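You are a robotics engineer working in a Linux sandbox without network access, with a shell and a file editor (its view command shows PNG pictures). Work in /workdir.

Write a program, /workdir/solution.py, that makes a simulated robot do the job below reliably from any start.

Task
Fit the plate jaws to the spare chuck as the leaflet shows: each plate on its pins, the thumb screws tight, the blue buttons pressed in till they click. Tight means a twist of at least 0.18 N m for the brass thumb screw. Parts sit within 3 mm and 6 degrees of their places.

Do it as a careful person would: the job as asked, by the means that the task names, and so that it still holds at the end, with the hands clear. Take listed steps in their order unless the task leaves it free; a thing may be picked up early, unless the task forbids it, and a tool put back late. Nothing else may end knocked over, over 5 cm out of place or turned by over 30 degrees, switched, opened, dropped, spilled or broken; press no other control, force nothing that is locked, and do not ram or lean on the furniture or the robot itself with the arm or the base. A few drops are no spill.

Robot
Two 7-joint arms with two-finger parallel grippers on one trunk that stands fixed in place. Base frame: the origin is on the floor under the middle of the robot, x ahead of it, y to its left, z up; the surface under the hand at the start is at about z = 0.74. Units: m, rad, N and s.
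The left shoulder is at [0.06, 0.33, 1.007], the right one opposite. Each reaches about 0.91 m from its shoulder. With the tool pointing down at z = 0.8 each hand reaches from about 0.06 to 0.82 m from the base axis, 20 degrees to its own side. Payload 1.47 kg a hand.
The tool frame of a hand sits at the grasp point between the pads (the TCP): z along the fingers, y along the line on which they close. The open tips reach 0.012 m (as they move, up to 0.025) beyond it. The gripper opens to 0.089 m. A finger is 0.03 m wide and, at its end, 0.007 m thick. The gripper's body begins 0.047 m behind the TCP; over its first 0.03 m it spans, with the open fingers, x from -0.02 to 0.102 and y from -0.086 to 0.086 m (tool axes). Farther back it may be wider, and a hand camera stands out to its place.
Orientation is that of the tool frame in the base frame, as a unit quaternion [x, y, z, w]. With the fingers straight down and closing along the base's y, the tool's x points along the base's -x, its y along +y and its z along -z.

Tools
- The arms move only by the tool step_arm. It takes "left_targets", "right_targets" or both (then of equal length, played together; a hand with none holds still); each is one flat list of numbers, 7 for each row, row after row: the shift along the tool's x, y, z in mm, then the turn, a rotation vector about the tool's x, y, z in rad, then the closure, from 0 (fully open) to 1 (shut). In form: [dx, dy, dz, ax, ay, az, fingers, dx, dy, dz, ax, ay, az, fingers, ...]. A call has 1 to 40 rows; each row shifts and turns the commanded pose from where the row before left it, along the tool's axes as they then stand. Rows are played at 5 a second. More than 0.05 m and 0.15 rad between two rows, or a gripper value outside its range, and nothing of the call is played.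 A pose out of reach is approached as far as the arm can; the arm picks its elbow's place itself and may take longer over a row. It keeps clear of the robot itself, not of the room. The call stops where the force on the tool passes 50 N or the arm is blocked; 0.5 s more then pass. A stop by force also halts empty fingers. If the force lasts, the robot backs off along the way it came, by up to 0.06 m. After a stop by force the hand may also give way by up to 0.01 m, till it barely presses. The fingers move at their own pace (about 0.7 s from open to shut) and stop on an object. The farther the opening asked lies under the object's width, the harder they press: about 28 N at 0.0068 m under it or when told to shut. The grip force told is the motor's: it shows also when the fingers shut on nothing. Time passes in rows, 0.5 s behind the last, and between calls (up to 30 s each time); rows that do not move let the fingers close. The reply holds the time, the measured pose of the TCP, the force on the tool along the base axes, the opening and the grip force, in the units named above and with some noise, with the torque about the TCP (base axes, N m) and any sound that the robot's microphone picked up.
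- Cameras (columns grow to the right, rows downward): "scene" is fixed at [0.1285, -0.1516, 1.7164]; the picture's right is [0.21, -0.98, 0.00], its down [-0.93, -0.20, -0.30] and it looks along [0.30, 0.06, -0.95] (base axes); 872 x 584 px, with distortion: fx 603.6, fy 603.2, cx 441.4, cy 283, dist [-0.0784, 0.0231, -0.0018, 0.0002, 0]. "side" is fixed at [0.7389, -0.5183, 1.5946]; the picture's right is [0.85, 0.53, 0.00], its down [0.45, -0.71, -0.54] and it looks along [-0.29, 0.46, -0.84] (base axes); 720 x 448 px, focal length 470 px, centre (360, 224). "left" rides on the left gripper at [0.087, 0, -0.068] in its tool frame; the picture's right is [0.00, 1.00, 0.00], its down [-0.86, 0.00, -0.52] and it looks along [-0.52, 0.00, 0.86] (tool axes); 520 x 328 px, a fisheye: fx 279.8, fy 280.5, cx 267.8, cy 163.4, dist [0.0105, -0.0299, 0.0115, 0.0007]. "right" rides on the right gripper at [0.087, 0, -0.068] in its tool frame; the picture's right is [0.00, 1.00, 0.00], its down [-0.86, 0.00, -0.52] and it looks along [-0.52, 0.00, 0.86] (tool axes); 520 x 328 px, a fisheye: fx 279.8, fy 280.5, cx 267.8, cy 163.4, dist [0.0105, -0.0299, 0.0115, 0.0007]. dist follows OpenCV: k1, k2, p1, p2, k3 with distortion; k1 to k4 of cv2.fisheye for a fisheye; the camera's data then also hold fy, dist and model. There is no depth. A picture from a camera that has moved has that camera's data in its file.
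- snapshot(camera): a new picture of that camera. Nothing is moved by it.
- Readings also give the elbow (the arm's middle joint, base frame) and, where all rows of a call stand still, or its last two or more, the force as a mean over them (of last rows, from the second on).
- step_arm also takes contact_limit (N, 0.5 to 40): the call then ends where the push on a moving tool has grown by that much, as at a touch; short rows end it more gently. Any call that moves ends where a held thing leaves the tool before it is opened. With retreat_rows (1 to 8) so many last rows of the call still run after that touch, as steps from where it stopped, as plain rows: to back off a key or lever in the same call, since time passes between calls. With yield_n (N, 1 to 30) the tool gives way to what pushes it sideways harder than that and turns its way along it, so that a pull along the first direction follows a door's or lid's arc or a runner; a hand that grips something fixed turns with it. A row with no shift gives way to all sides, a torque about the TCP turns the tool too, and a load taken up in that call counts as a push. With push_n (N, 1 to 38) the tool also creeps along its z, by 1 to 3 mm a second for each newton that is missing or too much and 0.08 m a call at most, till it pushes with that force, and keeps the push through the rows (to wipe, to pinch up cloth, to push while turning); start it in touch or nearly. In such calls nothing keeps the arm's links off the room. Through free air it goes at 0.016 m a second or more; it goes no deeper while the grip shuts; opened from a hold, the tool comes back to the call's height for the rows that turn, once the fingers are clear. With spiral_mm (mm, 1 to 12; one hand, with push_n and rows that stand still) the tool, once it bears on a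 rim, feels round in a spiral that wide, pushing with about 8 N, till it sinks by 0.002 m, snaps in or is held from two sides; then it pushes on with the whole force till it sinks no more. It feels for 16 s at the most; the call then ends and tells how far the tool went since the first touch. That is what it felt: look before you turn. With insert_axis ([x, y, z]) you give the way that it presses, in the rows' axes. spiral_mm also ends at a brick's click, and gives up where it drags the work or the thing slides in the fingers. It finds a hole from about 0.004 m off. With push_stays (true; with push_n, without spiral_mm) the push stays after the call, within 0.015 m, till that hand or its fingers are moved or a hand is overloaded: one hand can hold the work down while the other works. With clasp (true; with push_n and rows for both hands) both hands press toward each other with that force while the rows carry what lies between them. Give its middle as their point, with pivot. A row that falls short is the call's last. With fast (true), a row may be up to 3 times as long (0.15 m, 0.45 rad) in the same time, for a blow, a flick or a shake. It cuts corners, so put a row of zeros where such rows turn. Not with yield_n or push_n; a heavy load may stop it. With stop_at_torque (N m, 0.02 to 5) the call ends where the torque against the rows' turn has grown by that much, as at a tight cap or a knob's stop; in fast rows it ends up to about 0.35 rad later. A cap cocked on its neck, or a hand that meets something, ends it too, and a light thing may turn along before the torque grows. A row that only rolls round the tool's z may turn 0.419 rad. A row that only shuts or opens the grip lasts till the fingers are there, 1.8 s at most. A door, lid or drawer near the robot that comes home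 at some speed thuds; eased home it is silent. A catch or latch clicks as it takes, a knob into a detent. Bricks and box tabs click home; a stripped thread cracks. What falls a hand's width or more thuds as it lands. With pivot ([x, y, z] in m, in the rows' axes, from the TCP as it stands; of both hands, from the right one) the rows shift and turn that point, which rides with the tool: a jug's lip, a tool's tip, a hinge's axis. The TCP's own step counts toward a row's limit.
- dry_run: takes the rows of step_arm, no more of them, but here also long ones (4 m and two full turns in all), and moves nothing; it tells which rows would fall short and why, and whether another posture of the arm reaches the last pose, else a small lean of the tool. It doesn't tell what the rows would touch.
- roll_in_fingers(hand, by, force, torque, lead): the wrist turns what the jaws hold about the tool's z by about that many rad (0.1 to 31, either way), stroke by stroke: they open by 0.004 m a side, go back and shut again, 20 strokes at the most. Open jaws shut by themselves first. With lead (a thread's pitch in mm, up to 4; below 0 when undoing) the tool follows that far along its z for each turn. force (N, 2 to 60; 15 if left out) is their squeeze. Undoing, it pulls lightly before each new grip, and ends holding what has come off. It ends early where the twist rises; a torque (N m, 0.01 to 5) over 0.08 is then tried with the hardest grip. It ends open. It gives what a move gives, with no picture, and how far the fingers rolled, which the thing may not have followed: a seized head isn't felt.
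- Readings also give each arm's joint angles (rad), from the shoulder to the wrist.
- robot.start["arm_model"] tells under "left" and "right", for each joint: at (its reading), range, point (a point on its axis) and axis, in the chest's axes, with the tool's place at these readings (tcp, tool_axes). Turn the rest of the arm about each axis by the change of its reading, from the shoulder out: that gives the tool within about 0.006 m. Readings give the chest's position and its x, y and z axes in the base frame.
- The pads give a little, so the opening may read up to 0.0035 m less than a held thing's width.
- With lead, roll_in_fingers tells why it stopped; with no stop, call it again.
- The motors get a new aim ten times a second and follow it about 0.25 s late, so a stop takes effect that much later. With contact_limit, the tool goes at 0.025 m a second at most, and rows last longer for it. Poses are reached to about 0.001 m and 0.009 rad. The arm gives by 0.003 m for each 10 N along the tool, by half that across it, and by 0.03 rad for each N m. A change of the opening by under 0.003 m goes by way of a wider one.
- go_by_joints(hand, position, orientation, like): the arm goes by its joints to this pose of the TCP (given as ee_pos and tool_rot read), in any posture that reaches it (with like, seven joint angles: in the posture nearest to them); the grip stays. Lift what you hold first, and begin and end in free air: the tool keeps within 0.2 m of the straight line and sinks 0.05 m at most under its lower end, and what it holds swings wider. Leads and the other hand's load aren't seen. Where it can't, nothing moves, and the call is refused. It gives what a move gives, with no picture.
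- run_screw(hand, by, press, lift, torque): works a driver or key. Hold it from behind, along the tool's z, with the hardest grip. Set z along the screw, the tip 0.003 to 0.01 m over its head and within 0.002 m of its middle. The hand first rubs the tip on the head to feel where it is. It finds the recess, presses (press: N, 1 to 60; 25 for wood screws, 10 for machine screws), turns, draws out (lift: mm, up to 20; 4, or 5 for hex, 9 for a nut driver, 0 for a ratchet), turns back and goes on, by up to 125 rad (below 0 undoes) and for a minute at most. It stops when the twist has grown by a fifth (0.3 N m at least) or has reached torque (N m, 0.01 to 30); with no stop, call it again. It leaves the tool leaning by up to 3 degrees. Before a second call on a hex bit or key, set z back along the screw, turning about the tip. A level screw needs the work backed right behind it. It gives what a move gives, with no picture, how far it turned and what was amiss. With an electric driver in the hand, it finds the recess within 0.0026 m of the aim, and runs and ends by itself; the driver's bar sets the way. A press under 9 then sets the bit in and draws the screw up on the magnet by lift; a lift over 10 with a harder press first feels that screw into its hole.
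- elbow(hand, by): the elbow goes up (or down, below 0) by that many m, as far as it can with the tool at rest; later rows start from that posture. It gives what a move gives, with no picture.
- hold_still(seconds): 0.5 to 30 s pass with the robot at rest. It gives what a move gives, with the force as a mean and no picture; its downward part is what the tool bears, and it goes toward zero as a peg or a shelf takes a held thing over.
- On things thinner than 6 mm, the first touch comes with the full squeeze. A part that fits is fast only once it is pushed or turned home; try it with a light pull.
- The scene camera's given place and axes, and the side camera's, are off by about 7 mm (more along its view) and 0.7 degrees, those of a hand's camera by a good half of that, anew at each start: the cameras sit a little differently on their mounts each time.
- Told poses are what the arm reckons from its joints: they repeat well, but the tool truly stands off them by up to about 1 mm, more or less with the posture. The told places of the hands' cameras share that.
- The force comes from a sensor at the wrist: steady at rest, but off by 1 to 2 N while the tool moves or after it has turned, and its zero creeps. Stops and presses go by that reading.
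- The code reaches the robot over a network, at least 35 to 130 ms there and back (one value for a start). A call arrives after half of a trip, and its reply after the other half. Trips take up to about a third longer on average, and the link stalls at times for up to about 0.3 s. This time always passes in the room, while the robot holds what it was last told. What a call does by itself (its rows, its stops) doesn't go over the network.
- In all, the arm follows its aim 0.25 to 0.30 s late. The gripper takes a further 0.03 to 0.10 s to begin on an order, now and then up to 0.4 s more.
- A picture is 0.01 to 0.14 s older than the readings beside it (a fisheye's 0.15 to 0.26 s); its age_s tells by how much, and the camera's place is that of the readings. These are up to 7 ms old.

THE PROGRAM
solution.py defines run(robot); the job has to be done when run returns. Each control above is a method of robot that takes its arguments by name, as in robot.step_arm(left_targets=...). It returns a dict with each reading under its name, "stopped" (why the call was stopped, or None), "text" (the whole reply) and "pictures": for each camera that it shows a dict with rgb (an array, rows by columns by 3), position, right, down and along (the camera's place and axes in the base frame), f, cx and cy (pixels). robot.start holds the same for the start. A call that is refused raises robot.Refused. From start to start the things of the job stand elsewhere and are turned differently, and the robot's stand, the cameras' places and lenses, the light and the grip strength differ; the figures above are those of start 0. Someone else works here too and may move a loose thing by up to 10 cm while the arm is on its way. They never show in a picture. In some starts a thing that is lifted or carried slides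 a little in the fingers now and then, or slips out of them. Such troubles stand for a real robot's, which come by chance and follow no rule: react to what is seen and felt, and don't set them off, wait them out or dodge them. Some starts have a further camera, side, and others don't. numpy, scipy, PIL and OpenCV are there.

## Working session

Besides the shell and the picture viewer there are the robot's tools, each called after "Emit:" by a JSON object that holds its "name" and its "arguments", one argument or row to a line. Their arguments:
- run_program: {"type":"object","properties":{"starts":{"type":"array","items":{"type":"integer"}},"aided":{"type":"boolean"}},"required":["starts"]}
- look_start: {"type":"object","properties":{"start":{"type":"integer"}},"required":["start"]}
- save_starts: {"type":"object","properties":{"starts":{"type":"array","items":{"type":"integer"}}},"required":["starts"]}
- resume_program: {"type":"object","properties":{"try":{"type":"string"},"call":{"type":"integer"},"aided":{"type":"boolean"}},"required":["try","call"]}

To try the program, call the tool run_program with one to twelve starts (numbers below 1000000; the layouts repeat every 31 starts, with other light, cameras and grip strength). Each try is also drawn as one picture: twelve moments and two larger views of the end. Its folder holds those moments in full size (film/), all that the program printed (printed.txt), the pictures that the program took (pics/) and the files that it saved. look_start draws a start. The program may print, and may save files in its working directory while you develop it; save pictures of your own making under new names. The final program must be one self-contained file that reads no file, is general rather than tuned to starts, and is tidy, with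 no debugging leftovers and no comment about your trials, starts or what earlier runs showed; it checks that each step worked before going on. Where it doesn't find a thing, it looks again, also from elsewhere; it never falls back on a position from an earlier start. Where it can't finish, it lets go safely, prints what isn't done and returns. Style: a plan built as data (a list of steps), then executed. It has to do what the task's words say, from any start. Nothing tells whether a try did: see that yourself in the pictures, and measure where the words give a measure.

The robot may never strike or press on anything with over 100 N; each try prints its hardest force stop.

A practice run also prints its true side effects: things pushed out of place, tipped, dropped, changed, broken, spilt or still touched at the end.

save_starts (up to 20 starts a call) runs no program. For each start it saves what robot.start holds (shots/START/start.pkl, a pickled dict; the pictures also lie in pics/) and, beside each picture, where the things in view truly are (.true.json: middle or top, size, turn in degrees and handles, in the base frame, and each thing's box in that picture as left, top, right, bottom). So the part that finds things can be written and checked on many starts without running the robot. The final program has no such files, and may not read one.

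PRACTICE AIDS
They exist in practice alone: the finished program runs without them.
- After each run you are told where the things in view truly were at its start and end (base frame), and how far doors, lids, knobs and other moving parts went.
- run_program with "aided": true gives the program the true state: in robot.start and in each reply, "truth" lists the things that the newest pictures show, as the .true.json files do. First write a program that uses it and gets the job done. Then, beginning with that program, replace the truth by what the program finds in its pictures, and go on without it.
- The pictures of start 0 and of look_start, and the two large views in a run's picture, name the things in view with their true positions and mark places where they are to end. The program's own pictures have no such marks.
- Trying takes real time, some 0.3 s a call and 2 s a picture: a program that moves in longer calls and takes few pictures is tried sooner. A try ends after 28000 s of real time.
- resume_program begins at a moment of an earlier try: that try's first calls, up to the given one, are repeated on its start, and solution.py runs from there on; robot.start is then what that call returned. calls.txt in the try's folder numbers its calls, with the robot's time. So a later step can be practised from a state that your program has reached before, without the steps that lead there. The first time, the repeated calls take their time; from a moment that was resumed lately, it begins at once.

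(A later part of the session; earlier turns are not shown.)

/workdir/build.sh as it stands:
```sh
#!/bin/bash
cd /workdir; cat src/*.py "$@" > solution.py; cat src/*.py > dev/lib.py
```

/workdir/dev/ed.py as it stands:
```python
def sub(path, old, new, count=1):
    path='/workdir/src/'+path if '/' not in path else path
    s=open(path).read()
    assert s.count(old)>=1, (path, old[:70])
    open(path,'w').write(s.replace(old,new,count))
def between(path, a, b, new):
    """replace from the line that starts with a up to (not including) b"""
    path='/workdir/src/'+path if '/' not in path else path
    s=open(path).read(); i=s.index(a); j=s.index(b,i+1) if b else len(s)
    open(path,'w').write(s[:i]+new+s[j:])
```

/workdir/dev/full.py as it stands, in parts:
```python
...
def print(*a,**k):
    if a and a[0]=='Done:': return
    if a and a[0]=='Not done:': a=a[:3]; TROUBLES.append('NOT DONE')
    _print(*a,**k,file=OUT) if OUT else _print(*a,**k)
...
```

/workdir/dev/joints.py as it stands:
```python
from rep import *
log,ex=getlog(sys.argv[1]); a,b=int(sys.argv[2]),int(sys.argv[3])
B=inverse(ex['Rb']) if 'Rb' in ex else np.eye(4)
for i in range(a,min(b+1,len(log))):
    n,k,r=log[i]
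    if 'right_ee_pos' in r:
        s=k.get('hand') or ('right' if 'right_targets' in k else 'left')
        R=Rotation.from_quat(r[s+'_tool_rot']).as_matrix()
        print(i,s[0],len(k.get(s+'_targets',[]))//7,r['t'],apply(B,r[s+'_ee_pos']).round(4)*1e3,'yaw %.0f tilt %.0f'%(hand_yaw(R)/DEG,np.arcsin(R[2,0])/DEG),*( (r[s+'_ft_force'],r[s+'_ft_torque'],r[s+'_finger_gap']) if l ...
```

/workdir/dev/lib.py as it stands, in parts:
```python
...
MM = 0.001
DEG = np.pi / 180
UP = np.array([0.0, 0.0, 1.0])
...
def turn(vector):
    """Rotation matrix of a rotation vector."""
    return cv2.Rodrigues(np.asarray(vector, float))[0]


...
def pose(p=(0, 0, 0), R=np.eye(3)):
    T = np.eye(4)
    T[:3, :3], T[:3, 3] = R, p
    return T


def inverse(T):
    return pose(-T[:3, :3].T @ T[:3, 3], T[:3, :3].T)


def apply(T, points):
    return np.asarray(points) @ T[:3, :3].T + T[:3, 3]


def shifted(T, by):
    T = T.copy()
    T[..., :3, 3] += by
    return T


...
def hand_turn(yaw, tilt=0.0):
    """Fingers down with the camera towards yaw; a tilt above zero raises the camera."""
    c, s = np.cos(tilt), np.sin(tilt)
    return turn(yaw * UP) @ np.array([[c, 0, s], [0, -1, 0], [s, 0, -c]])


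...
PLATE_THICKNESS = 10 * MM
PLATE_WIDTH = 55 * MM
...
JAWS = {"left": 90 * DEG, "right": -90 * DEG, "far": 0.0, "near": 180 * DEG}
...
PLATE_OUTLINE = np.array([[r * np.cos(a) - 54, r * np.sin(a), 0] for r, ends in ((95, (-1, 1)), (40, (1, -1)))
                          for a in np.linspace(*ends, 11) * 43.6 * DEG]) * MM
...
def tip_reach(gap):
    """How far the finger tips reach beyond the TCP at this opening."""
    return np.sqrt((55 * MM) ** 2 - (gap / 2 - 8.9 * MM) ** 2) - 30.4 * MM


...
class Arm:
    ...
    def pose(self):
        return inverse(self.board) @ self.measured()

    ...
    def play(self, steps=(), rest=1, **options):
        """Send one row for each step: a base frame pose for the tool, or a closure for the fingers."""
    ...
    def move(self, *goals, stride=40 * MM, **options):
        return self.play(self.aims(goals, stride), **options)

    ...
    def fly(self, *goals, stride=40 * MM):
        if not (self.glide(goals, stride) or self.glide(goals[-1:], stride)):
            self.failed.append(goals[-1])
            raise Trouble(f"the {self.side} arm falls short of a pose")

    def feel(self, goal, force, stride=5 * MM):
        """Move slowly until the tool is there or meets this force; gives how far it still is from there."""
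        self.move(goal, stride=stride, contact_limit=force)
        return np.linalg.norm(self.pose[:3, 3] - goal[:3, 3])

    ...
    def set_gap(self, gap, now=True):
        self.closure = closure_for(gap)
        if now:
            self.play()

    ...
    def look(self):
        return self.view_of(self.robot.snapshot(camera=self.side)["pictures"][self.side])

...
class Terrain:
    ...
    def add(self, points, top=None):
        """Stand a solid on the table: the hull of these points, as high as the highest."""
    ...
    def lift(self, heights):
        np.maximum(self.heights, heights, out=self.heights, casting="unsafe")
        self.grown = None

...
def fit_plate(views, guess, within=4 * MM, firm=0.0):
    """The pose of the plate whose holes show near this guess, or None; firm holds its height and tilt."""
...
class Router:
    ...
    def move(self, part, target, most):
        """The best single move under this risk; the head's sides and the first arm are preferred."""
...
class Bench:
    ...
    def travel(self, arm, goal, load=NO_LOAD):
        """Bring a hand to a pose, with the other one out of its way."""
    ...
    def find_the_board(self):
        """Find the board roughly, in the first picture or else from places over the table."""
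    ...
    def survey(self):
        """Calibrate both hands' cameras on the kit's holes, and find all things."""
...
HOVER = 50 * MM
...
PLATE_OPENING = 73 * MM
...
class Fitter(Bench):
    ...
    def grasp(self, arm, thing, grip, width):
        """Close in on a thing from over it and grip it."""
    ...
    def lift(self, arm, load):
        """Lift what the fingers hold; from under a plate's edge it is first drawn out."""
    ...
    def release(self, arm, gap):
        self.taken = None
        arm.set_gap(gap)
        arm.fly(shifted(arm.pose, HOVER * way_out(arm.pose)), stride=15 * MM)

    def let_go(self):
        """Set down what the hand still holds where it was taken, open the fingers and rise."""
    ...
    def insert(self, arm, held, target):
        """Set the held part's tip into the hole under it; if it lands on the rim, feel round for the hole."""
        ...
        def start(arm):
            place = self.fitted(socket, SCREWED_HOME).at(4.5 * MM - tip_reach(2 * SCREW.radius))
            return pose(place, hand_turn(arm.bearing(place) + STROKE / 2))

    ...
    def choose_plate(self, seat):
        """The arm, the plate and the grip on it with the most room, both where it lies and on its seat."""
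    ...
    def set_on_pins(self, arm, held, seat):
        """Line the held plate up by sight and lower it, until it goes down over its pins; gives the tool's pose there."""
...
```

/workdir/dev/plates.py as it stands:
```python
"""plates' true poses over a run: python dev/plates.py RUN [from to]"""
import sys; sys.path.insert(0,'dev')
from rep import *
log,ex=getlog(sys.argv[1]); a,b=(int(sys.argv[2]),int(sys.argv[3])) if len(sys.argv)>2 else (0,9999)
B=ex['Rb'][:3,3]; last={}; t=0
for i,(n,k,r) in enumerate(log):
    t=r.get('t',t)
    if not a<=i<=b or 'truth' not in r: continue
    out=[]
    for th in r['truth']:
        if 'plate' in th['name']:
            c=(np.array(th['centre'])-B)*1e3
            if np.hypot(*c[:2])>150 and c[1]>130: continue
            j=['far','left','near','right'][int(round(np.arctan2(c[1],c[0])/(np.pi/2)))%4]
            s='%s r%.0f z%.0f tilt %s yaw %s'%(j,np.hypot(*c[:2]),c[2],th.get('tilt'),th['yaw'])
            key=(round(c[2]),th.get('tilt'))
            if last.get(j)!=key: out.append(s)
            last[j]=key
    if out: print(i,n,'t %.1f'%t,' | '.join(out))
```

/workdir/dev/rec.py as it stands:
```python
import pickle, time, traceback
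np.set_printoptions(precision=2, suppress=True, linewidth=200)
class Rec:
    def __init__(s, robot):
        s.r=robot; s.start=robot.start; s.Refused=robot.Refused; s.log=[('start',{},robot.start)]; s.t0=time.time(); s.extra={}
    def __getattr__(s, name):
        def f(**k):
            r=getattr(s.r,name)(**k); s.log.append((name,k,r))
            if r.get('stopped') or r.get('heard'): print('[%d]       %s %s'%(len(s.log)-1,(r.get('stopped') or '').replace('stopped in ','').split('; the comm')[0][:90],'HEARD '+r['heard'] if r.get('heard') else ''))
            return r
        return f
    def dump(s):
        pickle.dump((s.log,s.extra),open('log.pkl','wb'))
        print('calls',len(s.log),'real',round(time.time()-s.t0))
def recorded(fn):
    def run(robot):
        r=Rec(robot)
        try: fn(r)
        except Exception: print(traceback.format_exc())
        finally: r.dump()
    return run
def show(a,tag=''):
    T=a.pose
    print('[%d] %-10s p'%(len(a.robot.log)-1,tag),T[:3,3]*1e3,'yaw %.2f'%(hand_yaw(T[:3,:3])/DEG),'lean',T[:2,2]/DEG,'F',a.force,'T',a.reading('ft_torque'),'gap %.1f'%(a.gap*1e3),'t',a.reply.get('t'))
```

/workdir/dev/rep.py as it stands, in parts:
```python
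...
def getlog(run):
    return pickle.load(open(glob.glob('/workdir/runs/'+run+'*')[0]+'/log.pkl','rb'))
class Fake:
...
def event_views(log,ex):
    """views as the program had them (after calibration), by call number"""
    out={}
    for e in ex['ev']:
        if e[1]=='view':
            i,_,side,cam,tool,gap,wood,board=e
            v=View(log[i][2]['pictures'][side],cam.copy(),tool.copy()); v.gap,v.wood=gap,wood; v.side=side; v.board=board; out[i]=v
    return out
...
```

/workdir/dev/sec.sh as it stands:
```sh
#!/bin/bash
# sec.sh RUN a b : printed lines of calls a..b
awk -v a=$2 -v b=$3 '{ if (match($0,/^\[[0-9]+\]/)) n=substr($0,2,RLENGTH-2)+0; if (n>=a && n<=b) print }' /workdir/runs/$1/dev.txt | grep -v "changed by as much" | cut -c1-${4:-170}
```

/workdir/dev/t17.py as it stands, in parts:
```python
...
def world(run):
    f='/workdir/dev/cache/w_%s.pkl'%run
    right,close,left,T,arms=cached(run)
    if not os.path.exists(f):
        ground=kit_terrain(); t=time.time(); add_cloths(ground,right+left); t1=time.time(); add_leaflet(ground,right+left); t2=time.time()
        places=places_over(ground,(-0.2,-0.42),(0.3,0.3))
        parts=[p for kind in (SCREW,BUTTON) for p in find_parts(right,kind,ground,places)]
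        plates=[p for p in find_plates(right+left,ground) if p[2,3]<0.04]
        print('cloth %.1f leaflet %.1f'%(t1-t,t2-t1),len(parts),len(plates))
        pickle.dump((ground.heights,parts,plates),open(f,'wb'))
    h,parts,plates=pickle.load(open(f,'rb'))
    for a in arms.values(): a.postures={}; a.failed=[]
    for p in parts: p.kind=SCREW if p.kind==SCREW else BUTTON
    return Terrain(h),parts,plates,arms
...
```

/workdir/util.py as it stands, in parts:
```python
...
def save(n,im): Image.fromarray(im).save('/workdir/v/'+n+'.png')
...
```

```bash
cd /workdir && python dev/plates.py 034_start1/../034_start1; dev/sec.sh 034_start1 150 192
```

```text
71 step_arm t 144.1 left r67 z104 tilt 0 yaw 90.0
73 step_arm t 145.4 left r67 z86 tilt 0 yaw 90.0
76 step_arm t 149.0 left r67 z77 tilt 0 yaw 90.0
88 step_arm t 172.0 right r68 z105 tilt 0 yaw -90.0
90 step_arm t 173.3 right r68 z87 tilt 0 yaw -90.0
93 step_arm t 176.8 right r69 z77 tilt 0 yaw -90.0
105 step_arm t 197.1 far r67 z106 tilt 0 yaw 0.0
107 step_arm t 198.6 far r67 z85 tilt 0 yaw 0.0
109 step_arm t 199.7 far r67 z86 tilt 0 yaw 0.0
110 step_arm t 202.2 far r67 z77 tilt 0 yaw 0.0
122 step_arm t 222.2 near r69 z105 tilt 0 yaw 180.0
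124 step_arm t 223.5 near r67 z85 tilt 1 yaw 180.0
126 step_arm t 224.7 near r67 z86 tilt 0 yaw 179.0
127 step_arm t 227.1 near r67 z77 tilt 0 yaw 180.0
148 step_arm t 260.9 left r67 z77 tilt 6 yaw 90.0
210 step_arm t 348.8 far r68 z77 tilt 6 yaw 0.0
237 step_arm t 420.7 left r67 z77 tilt 4 yaw 89.0
259 step_arm t 493.3 far r68 z77 tilt 5 yaw 0.0
260 step_arm t 499.9 far r68 z77 tilt 6 yaw 0.0
264 step_arm t 526.7 far r68 z77 tilt 4 yaw 0.0
286 step_arm t 597.1 left r67 z77 tilt 3 yaw 89.0
287 step_arm t 600.1 left r67 z77 tilt 1 yaw 89.0
290 step_arm t 609.3 left r67 z77 tilt 0 yaw 89.0
316 step_arm t 659.7 far r68 z77 tilt 3 yaw -1.0
317 step_arm t 662.7 far r68 z77 tilt 1 yaw -1.0
320 step_arm t 671.5 far r68 z77 tilt 0 yaw -1.0
323 step_arm t 678.7 near r68 z77 tilt 4 yaw 177.0
331 step_arm t 691.6 near r68 z77 tilt 3 yaw 177.0
332 step_arm t 694.6 near r68 z77 tilt 0 yaw 177.0
[151]     feel 12N left 5.4 F [-3.81  3.3   9.1 ] gap 55.2
[157]     plate off [-0.03  0.85  1.24] [ 0.16  0.06 -0.12]
[157] OK set a plate on the pins of the far jaw t 288
[159]     plate off [ 0.21 -0.5  -0.2 ] [ 0.    0.   -0.01]
[160]     feel 5N left 1.0 F [ 0.5 -0.3  0.2] gap 73.2
[161]     grasp gap 54.8 force 27.7 stray 0.1
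[162]     feel 10N left 1.0 F [-0.2 -0.3 -1.6] gap 54.8
[164]     plate off [0.23 0.23 0.25] [ 0.02 -0.24  0.1 ]
[166]     plate off [0.01 0.01 0.  ] [ 0.01 -0.02 -0.  ]
[168]     feel 12N left 5.2 F [-0.5  0.4  0.4] gap 54.8
[174]     plate off [0.01 0.32 0.5 ] [-0.37 -0.03  0.12]
[174] OK set a plate on the pins of the near jaw t 314
[176]     chuck [ 0.55 -0.49] yaw 0.02
[176]     plate None
[178]     chuck [ 0.57 -0.28] yaw -0.08
[178]     plate None
[180]     chuck [ 0.4  -0.07] yaw 0.11
[180]     plate None
[183]     chuck [ 0.61 -0.55] yaw -0.04
[183]     plate None
[185]       straighten right 0.7 -> 0.0  2.9s
[187]     chuck [ 0.81 -0.17] yaw -0.05
[187]     plate None
[189]     chuck [0.76 0.06] yaw 0.04
[189]     plate None
[189]   inspect False
[189] TROUBLE set a thumb screw into the left plate: something on the chuck is out of place t 346
[192]     chuck [ 0.81 -0.12] yaw -0.03
[192]   inspect True
```

```bash
cd /workdir && python - <<'EOF'
import sys; sys.path.insert(0,'/workdir/dev')
from ed import *
sub('/workdir/dev/rep.py',"glob.glob('/workdir/runs/'+run+'*')[0]+'/log.pkl'","'/workdir/runs/'+run+'/log.pkl'")
EOF
python dev/plates.py 034_start1 140 190; python dev/joints.py 034_start1 146 174 f | cut -c1-150;  python - <<'EOF'
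import sys; sys.path.insert(0,'/workdir/dev')
from rep import *
log,ex=getlog('034_start1'); r=log[160][2]; print(r['truth'][:3]); print([t['name'] for t in r['truth']])
EOF
```

```text
140 go_by_joints t 263.5 right r67 z77 tilt 0 yaw -90.0 | left r67 z77 tilt 0 yaw 90.0
146 step_arm t 276.7 far r67 z104 tilt 0 yaw 0.0
148 step_arm t 278.2 far r67 z86 tilt 0 yaw 0.0
151 step_arm t 281.9 far r68 z77 tilt 0 yaw -1.0
152 step_arm t 282.9 far r67 z78 tilt 0 yaw 0.0
153 step_arm t 284.0 far r67 z77 tilt 0 yaw 0.0
163 step_arm t 302.7 near r68 z104 tilt 0 yaw 180.0
165 step_arm t 304.1 near r67 z87 tilt 0 yaw 180.0
167 step_arm t 305.4 near r67 z86 tilt 0 yaw 180.0
168 step_arm t 307.9 far r131 z26 tilt 168 yaw -177.0 | near r67 z77 tilt 0 yaw 180.0
146 l 17 276.7 [ 67.5  -0.2 123. ] yaw 90 tilt 0 [0.0, 0.2, -1.4] [0.0, -0.02, -0.01] 0.0548  
148 l 3 278.2 [ 67.3  -0.9 104.7] yaw 90 tilt 0 [0.1, 0.0, -1.6] [0.02, -0.02, -0.02] 0.0548  
150 l 2 279.4 [ 67.3  -0.9 104.8] yaw 90 tilt 0 [0.1, 0.3, -1.6] [-0.02, -0.02, -0.02] 0.0548  
151 l 9 281.9 [67.8 -1.  95.5] yaw 89 tilt 0 [-3.8, 3.3, 9.1] [-0.08, 0.09, -0.06] 0.0552  
152 l 2 282.9 [67.2 -0.2 96.4] yaw 89 tilt 0 [4.4, -1.0, -2.3] [-0.01, -0.1, 0.07] 0.0548  
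153 l 2 284.0 [67.2 -0.5 95.6] yaw 89 tilt 0 [2.2, 1.3, 1.6] [-0.06, -0.13, 0.03] 0.0548  
154 l 1 285.0 [65.3 -1.4 93.3] yaw 89 tilt 1 [-0.6, 0.2, -0.1] [-0.03, -0.09, 0.0] 0.0592  
155 l 1 286.1 [65.3 -1.3 93.2] yaw 89 tilt 1 [-0.3, 0.3, 0.2] [-0.04, -0.05, 0.0] 0.0684  
156 l 5 287.7 [ 65.1  -1.3 143.1] yaw 89 tilt 1 [0.0, 0.1, 0.0] [-0.01, 0.01, 0.0] 0.0684  
158 l 15 291.8 [ 87.2 144.2  93.9] yaw -0 tilt -0 [-0.5, 0.4, 0.1] [-0.09, -0.05, 0.01] 0.0732  
160 l 12 295.0 [ 86.  144.5  42.8] yaw -0 tilt -0 [0.5, -0.3, 0.2] [0.04, 0.07, 0.01] 0.0732  
161 l 1 296.8 [ 86.  144.5  43.1] yaw -0 tilt -0 [0.6, -0.3, 0.0] [0.02, 0.06, 0.0] 0.0548  
162 l 5 298.5 [ 85.7 144.5  62.2] yaw -0 tilt -0 [-0.2, -0.3, -1.6] [0.04, -0.02, 0.01] 0.0548  
163 l 16 302.7 [-68.2   0.6 122.5] yaw -90 tilt -0 [0.1, -0.1, -1.6] [0.04, -0.01, -0.01] 0.0548  
165 l 3 304.1 [-66.8   1.1 105. ] yaw -90 tilt -0 [0.0, -0.4, -1.4] [0.07, -0.02, -0.01] 0.0548  
167 l 2 305.4 [-66.9   0.7 104.6] yaw -90 tilt 0 [0.4, -0.4, -1.5] [0.08, 0.04, -0.01] 0.0548  
168 l 9 307.9 [-66.6   0.2  95.3] yaw -90 tilt 0 [-0.5, 0.4, 0.4] [-0.04, -0.03, 0.01] 0.0548  9 (left hand): the force on the tool changed by as much
169 l 2 308.9 [-66.5   0.3  95.5] yaw -90 tilt 0 [-3.9, -1.3, -2.0] [-0.04, 0.07, 0.02] 0.0548  
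170 l 2 310.0 [-66.5   0.2  95.4] yaw -90 tilt 0 [-5.8, 2.8, 3.9] [-0.11, -0.01, 0.07] 0.0548  
171 l 1 311.7 [-66.6   0.2  95.3] yaw -90 tilt 0 [0.0, 0.6, -0.1] [-0.09, 0.0, 0.0] 0.0592  
172 l 1 312.7 [-66.6   0.2  95.3] yaw -90 tilt 0 [0.1, 0.6, -0.1] [-0.09, 0.02, 0.0] 0.0684  
173 l 5 314.4 [-66.4   0.5 145.2] yaw -90 tilt 0 [0.0, 0.4, -0.1] [-0.05, 0.0, 0.0] 0.0684  
[{'name': 'aluminium jaw plate', 'centre': [0.435, -0.032, 0.817], 'size': [0.055, 0.131, 0.01], 'yaw': -90.0, 'tilt': 0, 'foot_top_z': [0.812, 0.822]}, {'name': 'aluminium jaw plate', 'centre': [0.502, 0.035, 0.817], 'size': [0.055, 0.131, 0.01], 'yaw': 0.0, 'tilt': 0, 'foot_top_z': [0.812, 0.822]}, {'name': 'aluminium jaw plate', 'centre': [0.435, 0.102, 0.817], 'size': [0.055, 0.131, 0.01], 'yaw': 90.0, 'tilt': 0, 'foot_top_z': [0.812, 0.822]}]
['aluminium jaw plate', 'aluminium jaw plate', 'aluminium jaw plate', 'aluminium jaw plate', 'brass thumb screw', 'brass thumb screw', 'brass thumb screw', 'brass thumb screw', 'blue rubber button', 'blue rubber button', 'blue rubber button', 'blue rubber button', 'blue rubber button', 'blue rubber button', 'blue rubber button', 'blue rubber button']
```

```bash
cd /workdir && python dev/plates.py 034_start38 60 190; dev/sec.sh 034_start38 112 135; python dev/joints.py 034_start38 116 122 f | cut -c1-170; echo; python dev/plates.py 034_start0 215 300;  python dev/joints.py 034_start0 223 229 f | cut -c1-170
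```

```text
86 step_arm t 170.2 left r67 z105 tilt 0 yaw 89.0
88 step_arm t 171.5 left r67 z86 tilt 1 yaw 90.0
90 step_arm t 172.6 left r68 z85 tilt 0 yaw 90.0
91 step_arm t 175.0 left r67 z77 tilt 0 yaw 90.0
103 step_arm t 197.9 right r67 z104 tilt 0 yaw -90.0
105 step_arm t 199.3 right r68 z86 tilt 0 yaw -90.0
108 step_arm t 202.8 right r67 z77 tilt 0 yaw -90.0
120 step_arm t 222.6 far r126 z17 tilt 180 yaw 125.0 | left r91 z17 tilt 180 yaw -92.0
153 step_arm t 293.2 left r68 z105 tilt 1 yaw 90.0
154 snapshot t 293.2 left r91 z17 tilt 180 yaw -92.0 | left r68 z105 tilt 1 yaw 90.0
155 step_arm t 294.5 left r91 z17 tilt 180 yaw -92.0 | left r67 z87 tilt 0 yaw 90.0
156 snapshot t 294.5 left r91 z17 tilt 180 yaw -92.0 | left r67 z87 tilt 0 yaw 90.0
157 step_arm t 295.6 left r91 z17 tilt 180 yaw -92.0 | left r67 z87 tilt 0 yaw 90.0
158 step_arm t 298.4 left r91 z17 tilt 180 yaw -92.0 | left r67 z77 tilt 0 yaw 90.0
159 step_arm t 299.3 left r91 z17 tilt 180 yaw -92.0 | left r67 z77 tilt 0 yaw 90.0
160 step_arm t 300.3 left r91 z17 tilt 180 yaw -92.0 | left r67 z77 tilt 0 yaw 90.0
161 step_arm t 301.7 left r91 z17 tilt 180 yaw -92.0 | left r67 z77 tilt 0 yaw 90.0
162 step_arm t 302.7 left r91 z17 tilt 180 yaw -92.0 | left r67 z77 tilt 0 yaw 90.0
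163 step_arm t 304.3 left r91 z17 tilt 180 yaw -92.0 | left r67 z77 tilt 0 yaw 90.0
164 snapshot t 304.3 left r91 z17 tilt 180 yaw -92.0 | left r67 z77 tilt 0 yaw 90.0
165 step_arm t 305.3 left r91 z17 tilt 180 yaw -92.0 | left r67 z77 tilt 0 yaw 90.0
166 step_arm t 311.3 left r91 z17 tilt 180 yaw -92.0 | left r67 z77 tilt 0 yaw 90.0
167 snapshot t 311.3 left r91 z17 tilt 180 yaw -92.0 | left r67 z77 tilt 0 yaw 90.0
168 step_arm t 312.4 left r91 z17 tilt 180 yaw -92.0 | left r67 z77 tilt 0 yaw 90.0
169 step_arm t 313.7 left r91 z17 tilt 180 yaw -92.0 | left r67 z77 tilt 0 yaw 90.0
170 snapshot t 313.7 left r91 z17 tilt 180 yaw -92.0 | left r67 z77 tilt 0 yaw 90.0
171 step_arm t 314.8 left r91 z17 tilt 180 yaw -92.0 | left r67 z77 tilt 0 yaw 90.0
172 step_arm t 316.1 left r91 z17 tilt 180 yaw -92.0 | left r67 z77 tilt 0 yaw 90.0
173 snapshot t 316.1 left r91 z17 tilt 180 yaw -92.0 | left r67 z77 tilt 0 yaw 90.0
174 step_arm t 317.2 left r91 z17 tilt 180 yaw -92.0 | left r67 z77 tilt 0 yaw 90.0
175 step_arm t 318.4 left r91 z17 tilt 180 yaw -92.0 | left r67 z77 tilt 0 yaw 90.0
176 snapshot t 318.4 left r91 z17 tilt 180 yaw -92.0 | left r67 z77 tilt 0 yaw 90.0
[114]     plate off [-0.    0.19  0.31] [ 0.17 -0.14  0.05]
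[114] OK set a plate on the pins of the right jaw t 209
[116]     plate off [ 1.06 -0.99  0.45] [-0.   -0.    0.03]
[117]     feel 5N left 0.5 F [ 0.   0.  -0.1] gap 73.3
[118]     grasp gap 54.7 force 27.8 stray 0.0
[119]     feel 10N left 0.7 F [ 0.11 -0.2  -1.4 ] gap 54.7
[120]       row 18 (left hand): the held thing left the tool HEARD thud, thud
[120] TROUBLE set a plate on the pins of the far jaw: the left arm was stopped in row 18 (left hand): the held thing left the tool; the commanded pose is now the measured
[125]     chuck [ 0.82 -0.45] yaw -0.07
[125]     plate None
[127]     chuck [0.6  0.15] yaw -0.01
[127]     plate None
[129]     chuck [-0.05 -0.11] yaw 0.33
[129]     plate None
[132]     chuck [ 0.88 -0.47] yaw -0.40
[132]     plate None
[134]     chuck [ 0.63 -0.83] yaw -0.04
[134]     plate None
117 l 11 215.1 [ 86.7 235.1  42.9] yaw -0 tilt 0 [0.0, 0.0, -0.1] [0.0, 0.01, 0.01] 0.0733  
118 l 1 216.8 [ 86.6 235.2  42.9] yaw -0 tilt 0 [-0.2, 0.1, 0.0] [-0.03, -0.03, 0.0] 0.0547  
119 l 6 218.6 [ 86.7 235.5  63.5] yaw -0 tilt 0 [0.1, -0.2, -1.4] [0.03, 0.01, -0.01] 0.0547  
120 l 18 222.6 [ 67.    3.6 125.6] yaw 88 tilt -0 [0.2, -0.6, 0.0] [0.04, 0.03, 0.0] 0.0  18 (left hand): the held thing left the tool; the commanded  thud, thud
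121 l 1 223.4 [ 67.3   3.1 125.6] yaw 87 tilt -0 [0.0, -0.4, -0.2] [0.01, 0.01, 0.0] 0.0  
122 l 1 224.4 [ 67.3   3.1 125.6] yaw 87 tilt -0 [0.1, -0.3, -0.1] [-0.01, 0.03, 0.0] 0.008  

227 step_arm t 530.9 left r95 z27 tilt 8 yaw 136.0
243 step_arm t 561.2 left r95 z36 tilt 18 yaw 138.0
244 step_arm t 567.4 left r98 z17 tilt 0 yaw 141.0 | left r68 z106 tilt 0 yaw 90.0
245 snapshot t 567.4 left r98 z17 tilt 0 yaw 141.0 | left r68 z106 tilt 0 yaw 90.0
246 step_arm t 568.8 left r98 z17 tilt 0 yaw 141.0 | left r68 z86 tilt 0 yaw 90.0
247 snapshot t 568.8 left r98 z17 tilt 0 yaw 141.0 | left r68 z86 tilt 0 yaw 90.0
248 step_arm t 569.9 left r98 z17 tilt 0 yaw 141.0 | left r67 z86 tilt 0 yaw 90.0
249 step_arm t 572.3 left r98 z17 tilt 0 yaw 141.0 | left r67 z77 tilt 0 yaw 90.0
250 step_arm t 573.3 left r98 z17 tilt 0 yaw 141.0 | left r67 z77 tilt 0 yaw 90.0
251 step_arm t 574.3 left r98 z17 tilt 0 yaw 141.0 | left r67 z77 tilt 0 yaw 90.0
252 step_arm t 575.7 left r98 z17 tilt 0 yaw 141.0 | left r67 z77 tilt 0 yaw 90.0
253 step_arm t 576.7 left r98 z17 tilt 0 yaw 141.0 | left r67 z77 tilt 0 yaw 90.0
254 step_arm t 578.3 left r98 z17 tilt 0 yaw 141.0 | left r67 z77 tilt 0 yaw 90.0
255 snapshot t 578.3 left r98 z17 tilt 0 yaw 141.0 | left r67 z77 tilt 0 yaw 90.0
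256 step_arm t 584.8 left r98 z17 tilt 0 yaw 141.0 | left r67 z77 tilt 0 yaw 90.0
257 snapshot t 584.8 left r98 z17 tilt 0 yaw 141.0 | left r67 z77 tilt 0 yaw 90.0
258 step_arm t 587.9 left r98 z17 tilt 0 yaw 141.0 | left r67 z77 tilt 0 yaw 90.0
259 step_arm t 589.6 left r98 z17 tilt 0 yaw 141.0 | left r67 z77 tilt 0 yaw 90.0
260 step_arm t 591.2 left r98 z17 tilt 0 yaw 141.0 | left r67 z77 tilt 0 yaw 90.0
261 step_arm t 594.8 right r67 z104 tilt 0 yaw -90.0 | left r98 z17 tilt 0 yaw 141.0 | left r67 z77 tilt 0 yaw 90.0
262 snapshot t 594.8 left r98 z17 tilt 0 yaw 141.0 | left r67 z77 tilt 0 yaw 90.0
263 step_arm t 596.2 right r67 z87 tilt 0 yaw -90.0 | left r98 z17 tilt 0 yaw 141.0 | left r67 z77 tilt 0 yaw 90.0
264 snapshot t 596.2 left r98 z17 tilt 0 yaw 141.0 | left r67 z77 tilt 0 yaw 90.0
265 step_arm t 597.3 left r98 z17 tilt 0 yaw 141.0 | left r67 z77 tilt 0 yaw 90.0
266 step_arm t 599.7 right r68 z77 tilt 0 yaw -90.0 | left r98 z17 tilt 0 yaw 141.0 | left r67 z77 tilt 0 yaw 90.0
267 step_arm t 600.7 left r98 z17 tilt 0 yaw 141.0 | left r67 z77 tilt 0 yaw 90.0
268 step_arm t 601.7 left r98 z17 tilt 0 yaw 141.0 | left r67 z77 tilt 0 yaw 90.0
269 step_arm t 602.7 left r98 z17 tilt 0 yaw 141.0 | left r67 z77 tilt 0 yaw 90.0
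270 step_arm t 603.7 left r98 z17 tilt 0 yaw 141.0 | left r67 z77 tilt 0 yaw 90.0
271 step_arm t 605.3 left r98 z17 tilt 0 yaw 141.0 | left r67 z77 tilt 0 yaw 90.0
272 snapshot t 605.3 left r98 z17 tilt 0 yaw 141.0 | left r67 z77 tilt 0 yaw 90.0
273 step_arm t 608.6 left r98 z17 tilt 0 yaw 141.0 | left r67 z77 tilt 0 yaw 90.0
274 snapshot t 608.6 left r98 z17 tilt 0 yaw 141.0 | left r67 z77 tilt 0 yaw 90.0
275 step_arm t 611.7 left r98 z17 tilt 0 yaw 141.0 | left r67 z77 tilt 0 yaw 90.0
276 step_arm t 613.4 left r98 z17 tilt 0 yaw 141.0 | left r67 z77 tilt 0 yaw 90.0
277 step_arm t 615.1 left r98 z17 tilt 0 yaw 141.0 | left r67 z77 tilt 0 yaw 90.0
278 step_arm t 619.4 far r67 z105 tilt 1 yaw 0.0 | left r98 z17 tilt 0 yaw 141.0 | left r67 z77 tilt 0 yaw 90.0
279 snapshot t 619.4 left r98 z17 tilt 0 yaw 141.0 | left r67 z77 tilt 0 yaw 90.0
280 step_arm t 620.8 far r67 z86 tilt 0 yaw 0.0 | left r98 z17 tilt 0 yaw 141.0 | left r67 z77 tilt 0 yaw 90.0
281 snapshot t 620.8 left r98 z17 tilt 0 yaw 141.0 | left r67 z77 tilt 0 yaw 90.0
282 step_arm t 621.9 left r98 z17 tilt 0 yaw 141.0 | left r67 z77 tilt 0 yaw 90.0
283 step_arm t 624.3 far r67 z77 tilt 0 yaw 0.0 | left r98 z17 tilt 0 yaw 141.0 | left r67 z77 tilt 0 yaw 90.0
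284 step_arm t 625.3 left r98 z17 tilt 0 yaw 141.0 | left r67 z77 tilt 0 yaw 90.0
285 step_arm t 626.3 left r98 z17 tilt 0 yaw 141.0 | left r67 z77 tilt 0 yaw 90.0
286 step_arm t 627.7 left r98 z17 tilt 0 yaw 141.0 | left r67 z77 tilt 0 yaw 90.0
287 step_arm t 628.7 left r98 z17 tilt 0 yaw 141.0 | left r67 z77 tilt 0 yaw 90.0
288 step_arm t 630.3 left r98 z17 tilt 0 yaw 141.0 | left r67 z77 tilt 0 yaw 90.0
289 snapshot t 630.3 left r98 z17 tilt 0 yaw 141.0 | left r67 z77 tilt 0 yaw 90.0
290 step_arm t 631.3 left r98 z17 tilt 0 yaw 141.0 | left r67 z77 tilt 0 yaw 90.0
291 step_arm t 635.2 left r98 z17 tilt 0 yaw 141.0 | left r67 z77 tilt 0 yaw 90.0
292 snapshot t 635.2 left r98 z17 tilt 0 yaw 141.0 | left r67 z77 tilt 0 yaw 90.0
293 step_arm t 636.4 left r98 z17 tilt 0 yaw 141.0 | left r67 z77 tilt 0 yaw 90.0
294 step_arm t 637.6 left r98 z17 tilt 0 yaw 141.0 | left r67 z77 tilt 0 yaw 90.0
295 snapshot t 637.6 left r98 z17 tilt 0 yaw 141.0 | left r67 z77 tilt 0 yaw 90.0
296 step_arm t 638.9 left r98 z17 tilt 0 yaw 141.0 | left r67 z77 tilt 0 yaw 90.0
297 step_arm t 640.1 left r98 z17 tilt 0 yaw 141.0 | left r67 z77 tilt 0 yaw 90.0
298 snapshot t 640.1 left r98 z17 tilt 0 yaw 141.0 | left r67 z77 tilt 0 yaw 90.0
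299 step_arm t 641.3 left r98 z17 tilt 0 yaw 141.0 | left r67 z77 tilt 0 yaw 90.0
300 step_arm t 642.6 left r98 z17 tilt 0 yaw 141.0 | left r67 z77 tilt 0 yaw 90.0
224 l 12 522.3 [-62.5 143.9  42.5] yaw -0 tilt 0 [-0.1, 0.3, -0.1] [-0.06, -0.02, 0.01] 0.0729  
225 l 1 524.0 [-62.4 143.9  42.8] yaw -0 tilt 0 [0.1, 0.3, -0.1] [-0.02, 0.01, 0.0] 0.0548  
226 l 5 525.6 [-62.3 143.7  62.6] yaw -0 tilt 0 [-0.2, 0.3, -1.4] [-0.04, -0.03, 0.0] 0.0548  
227 l 28 530.9 [-12.4  82.3 123. ] yaw -143 tilt 0 [0.8, -0.3, -0.5] [0.03, 0.13, -0.01] 0.0  24 (left hand): the held thing left the tool; the commanded  thud
228 l 1 531.6 [-12.4  83.1 122.2] yaw -143 tilt 0 [0.7, -0.3, -0.1] [0.05, 0.11, -0.01] 0.0  
229 l 1 532.6 [-12.4  83.  122.2] yaw -143 tilt 0 [0.7, -0.2, -0.1] [0.03, 0.11, -0.01] 0.008  
```

```bash
cd /workdir && cat > dev/t26.py <<'EOF'
from rep import *
import cv2
ims=[]
for run,calls in (('034_start38',(125,127)),('034_start5',(159,163)),('034_start1',(176,178))):
    log,ex=getlog(run); V=event_views(log,ex)
    for c in calls: ims.append(cv2.resize(V[c].rgb,None,fx=1.5,fy=1.5,interpolation=cv2.INTER_CUBIC))
save('a',np.vstack([np.hstack(ims[i:i+2]) for i in (0,2,4)]))
EOF
python dev/t26.py
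```

```text
(no output)
```

View /workdir/v/a.png

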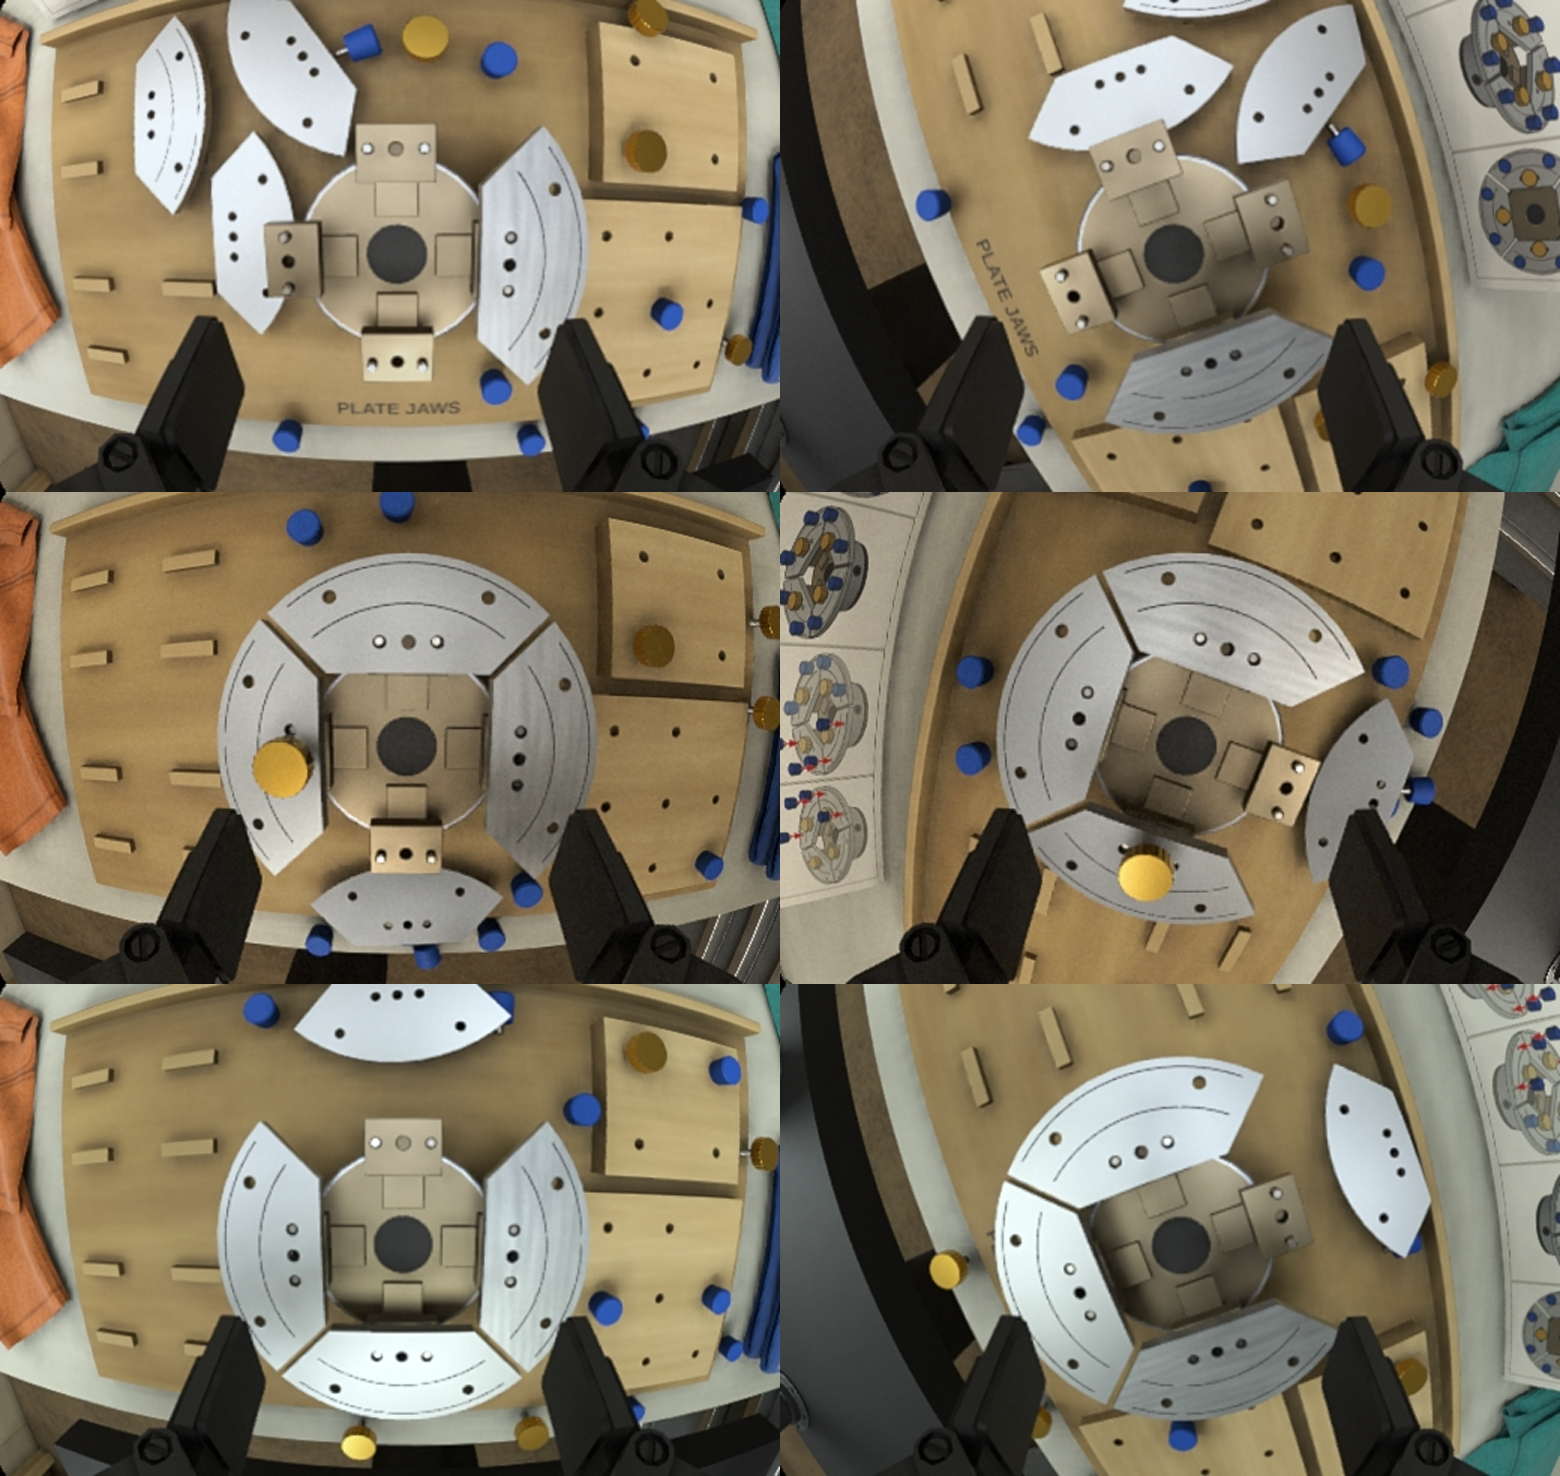

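```bash
cd /workdir
cat > dev/x4.py <<'EOF'

def things(r):
    T=r.get('truth'); return T['things'] if isinstance(T,dict) else T
def state(a,tag=''):
    B=a.board[:3,3]; out={}
    for th in things(a.reply):
        c=(np.array(th['centre'])-B)*1e3
        if 'plate' in th['name'] and np.hypot(*c[:2])<150 and c[2]>60:
            out[['far','left','near','right'][int(round(np.arctan2(c[1],c[0])/(np.pi/2)))%4]]=th.get('tilt')
    print('[%d] %-12s'%(len(a.robot.log)-1,tag),' '.join('%5s'%out.get(j,'-') for j in JAWS),' F',a.force.round(1))
class X(Fitter):
    def fit_jaw_plate(self, jaw, mode):
        seat = self.seat(jaw)
        arm, plate, grip = self.choose_plate(seat)
        arm.set_gap(PLATE_OPENING, now=False)
        self.travel(arm, shifted(plate @ grip, HOVER * UP))
        seen = fit_plate([arm.look()], plate, 5 * MM, firm=1)
        held = inverse(grip)
        load = apply(held, np.vstack([PLATE_OUTLINE, PLATE_OUTLINE - PLATE_THICKNESS * UP]))
        self.grasp(arm, plate, seen @ grip, PLATE_WIDTH)
        self.lift(arm, load)
        self.travel(arm, shifted(seat @ grip, 28 * MM * UP), load)
        seated = self.set_on_pins(arm, held, seat)
        if mode=='tilt':
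            edge=seat@pose([12*MM,0,-10*MM]); arm.move(shifted(seated,1.0*MM*seat[:3,0]))
            arm.move(edge@pose(R=turn([0,4*DEG,0]))@inverse(edge)@shifted(seated,1.0*MM*seat[:3,0]))
        else:
            inwards = shifted(seated, (-2.5 if mode=='in' else 2.5) * MM * seat[:3, 0])
            arm.move(shifted(inwards, 1.5 * MM * UP))
            arm.move(shifted(inwards, -1.5 * MM * UP))
        F=seat[:3,:3].T@arm.force
        arm.set_gap(PLATE_WIDTH + 4 * MM)
        self.release(arm, PLATE_WIDTH + 13 * MM)
        self.seated.add(jaw); arm.look(); state(arm,'%s %s'%(jaw,mode)); print('     had',F.round(1))
@recorded
def run(robot):
    f=X(robot); f.find_the_board(); f.survey()
    k=int(np.asarray(robot.start['pictures']['left']['rgb']).sum())%4
    modes=np.roll(['in','out','tilt','out'],k); print(*JAWS,modes)
    for jaw,mode in zip(JAWS,modes):
        try: f.fit_jaw_plate(jaw,mode)
        except Trouble as e: print(jaw,e); f.let_go()
    a=f.left; a.set_gap(0,now=False)
    def at(x,y,z): return pose([x*MM,y*MM,z*MM+tip_reach(0)],hand_turn(0))
    f.travel(a,at(0,0,110)); a.look(); state(a,'over')
    for force,stride in ((3,1),(3,1),(12,5),(12,5),(30,5)):
        a.fly(at(0,0,67)); a.feel(at(0,0,50),force,stride*MM); state(a,'tap %d'%force)
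    z=(a.pose[2,3]-tip_reach(0))/MM; print('top',z)
    for force,(x,y) in ((3,(0,30)),(3,(0,-30)),(6,(0,30)),(6,(0,-30))):
        a.fly(at(0,0,z+2)); d=a.feel(at(x,y,z+2),force,2*MM); state(a,'side %d %.0f'%(force,30-d*1e3))
    a.fly(at(0,0,z+3)); a.move(at(0,0,z+1)); a.play(rest=2,push_n=8,spiral_mm=3); state(a,'spiral')
    a.play(); a.move(at(0,0,110)); a.look(); state(a,'end')
EOF
./build.sh dev/rec.py dev/x4.py && python -c "import solution"
```

```text
(no output)
```

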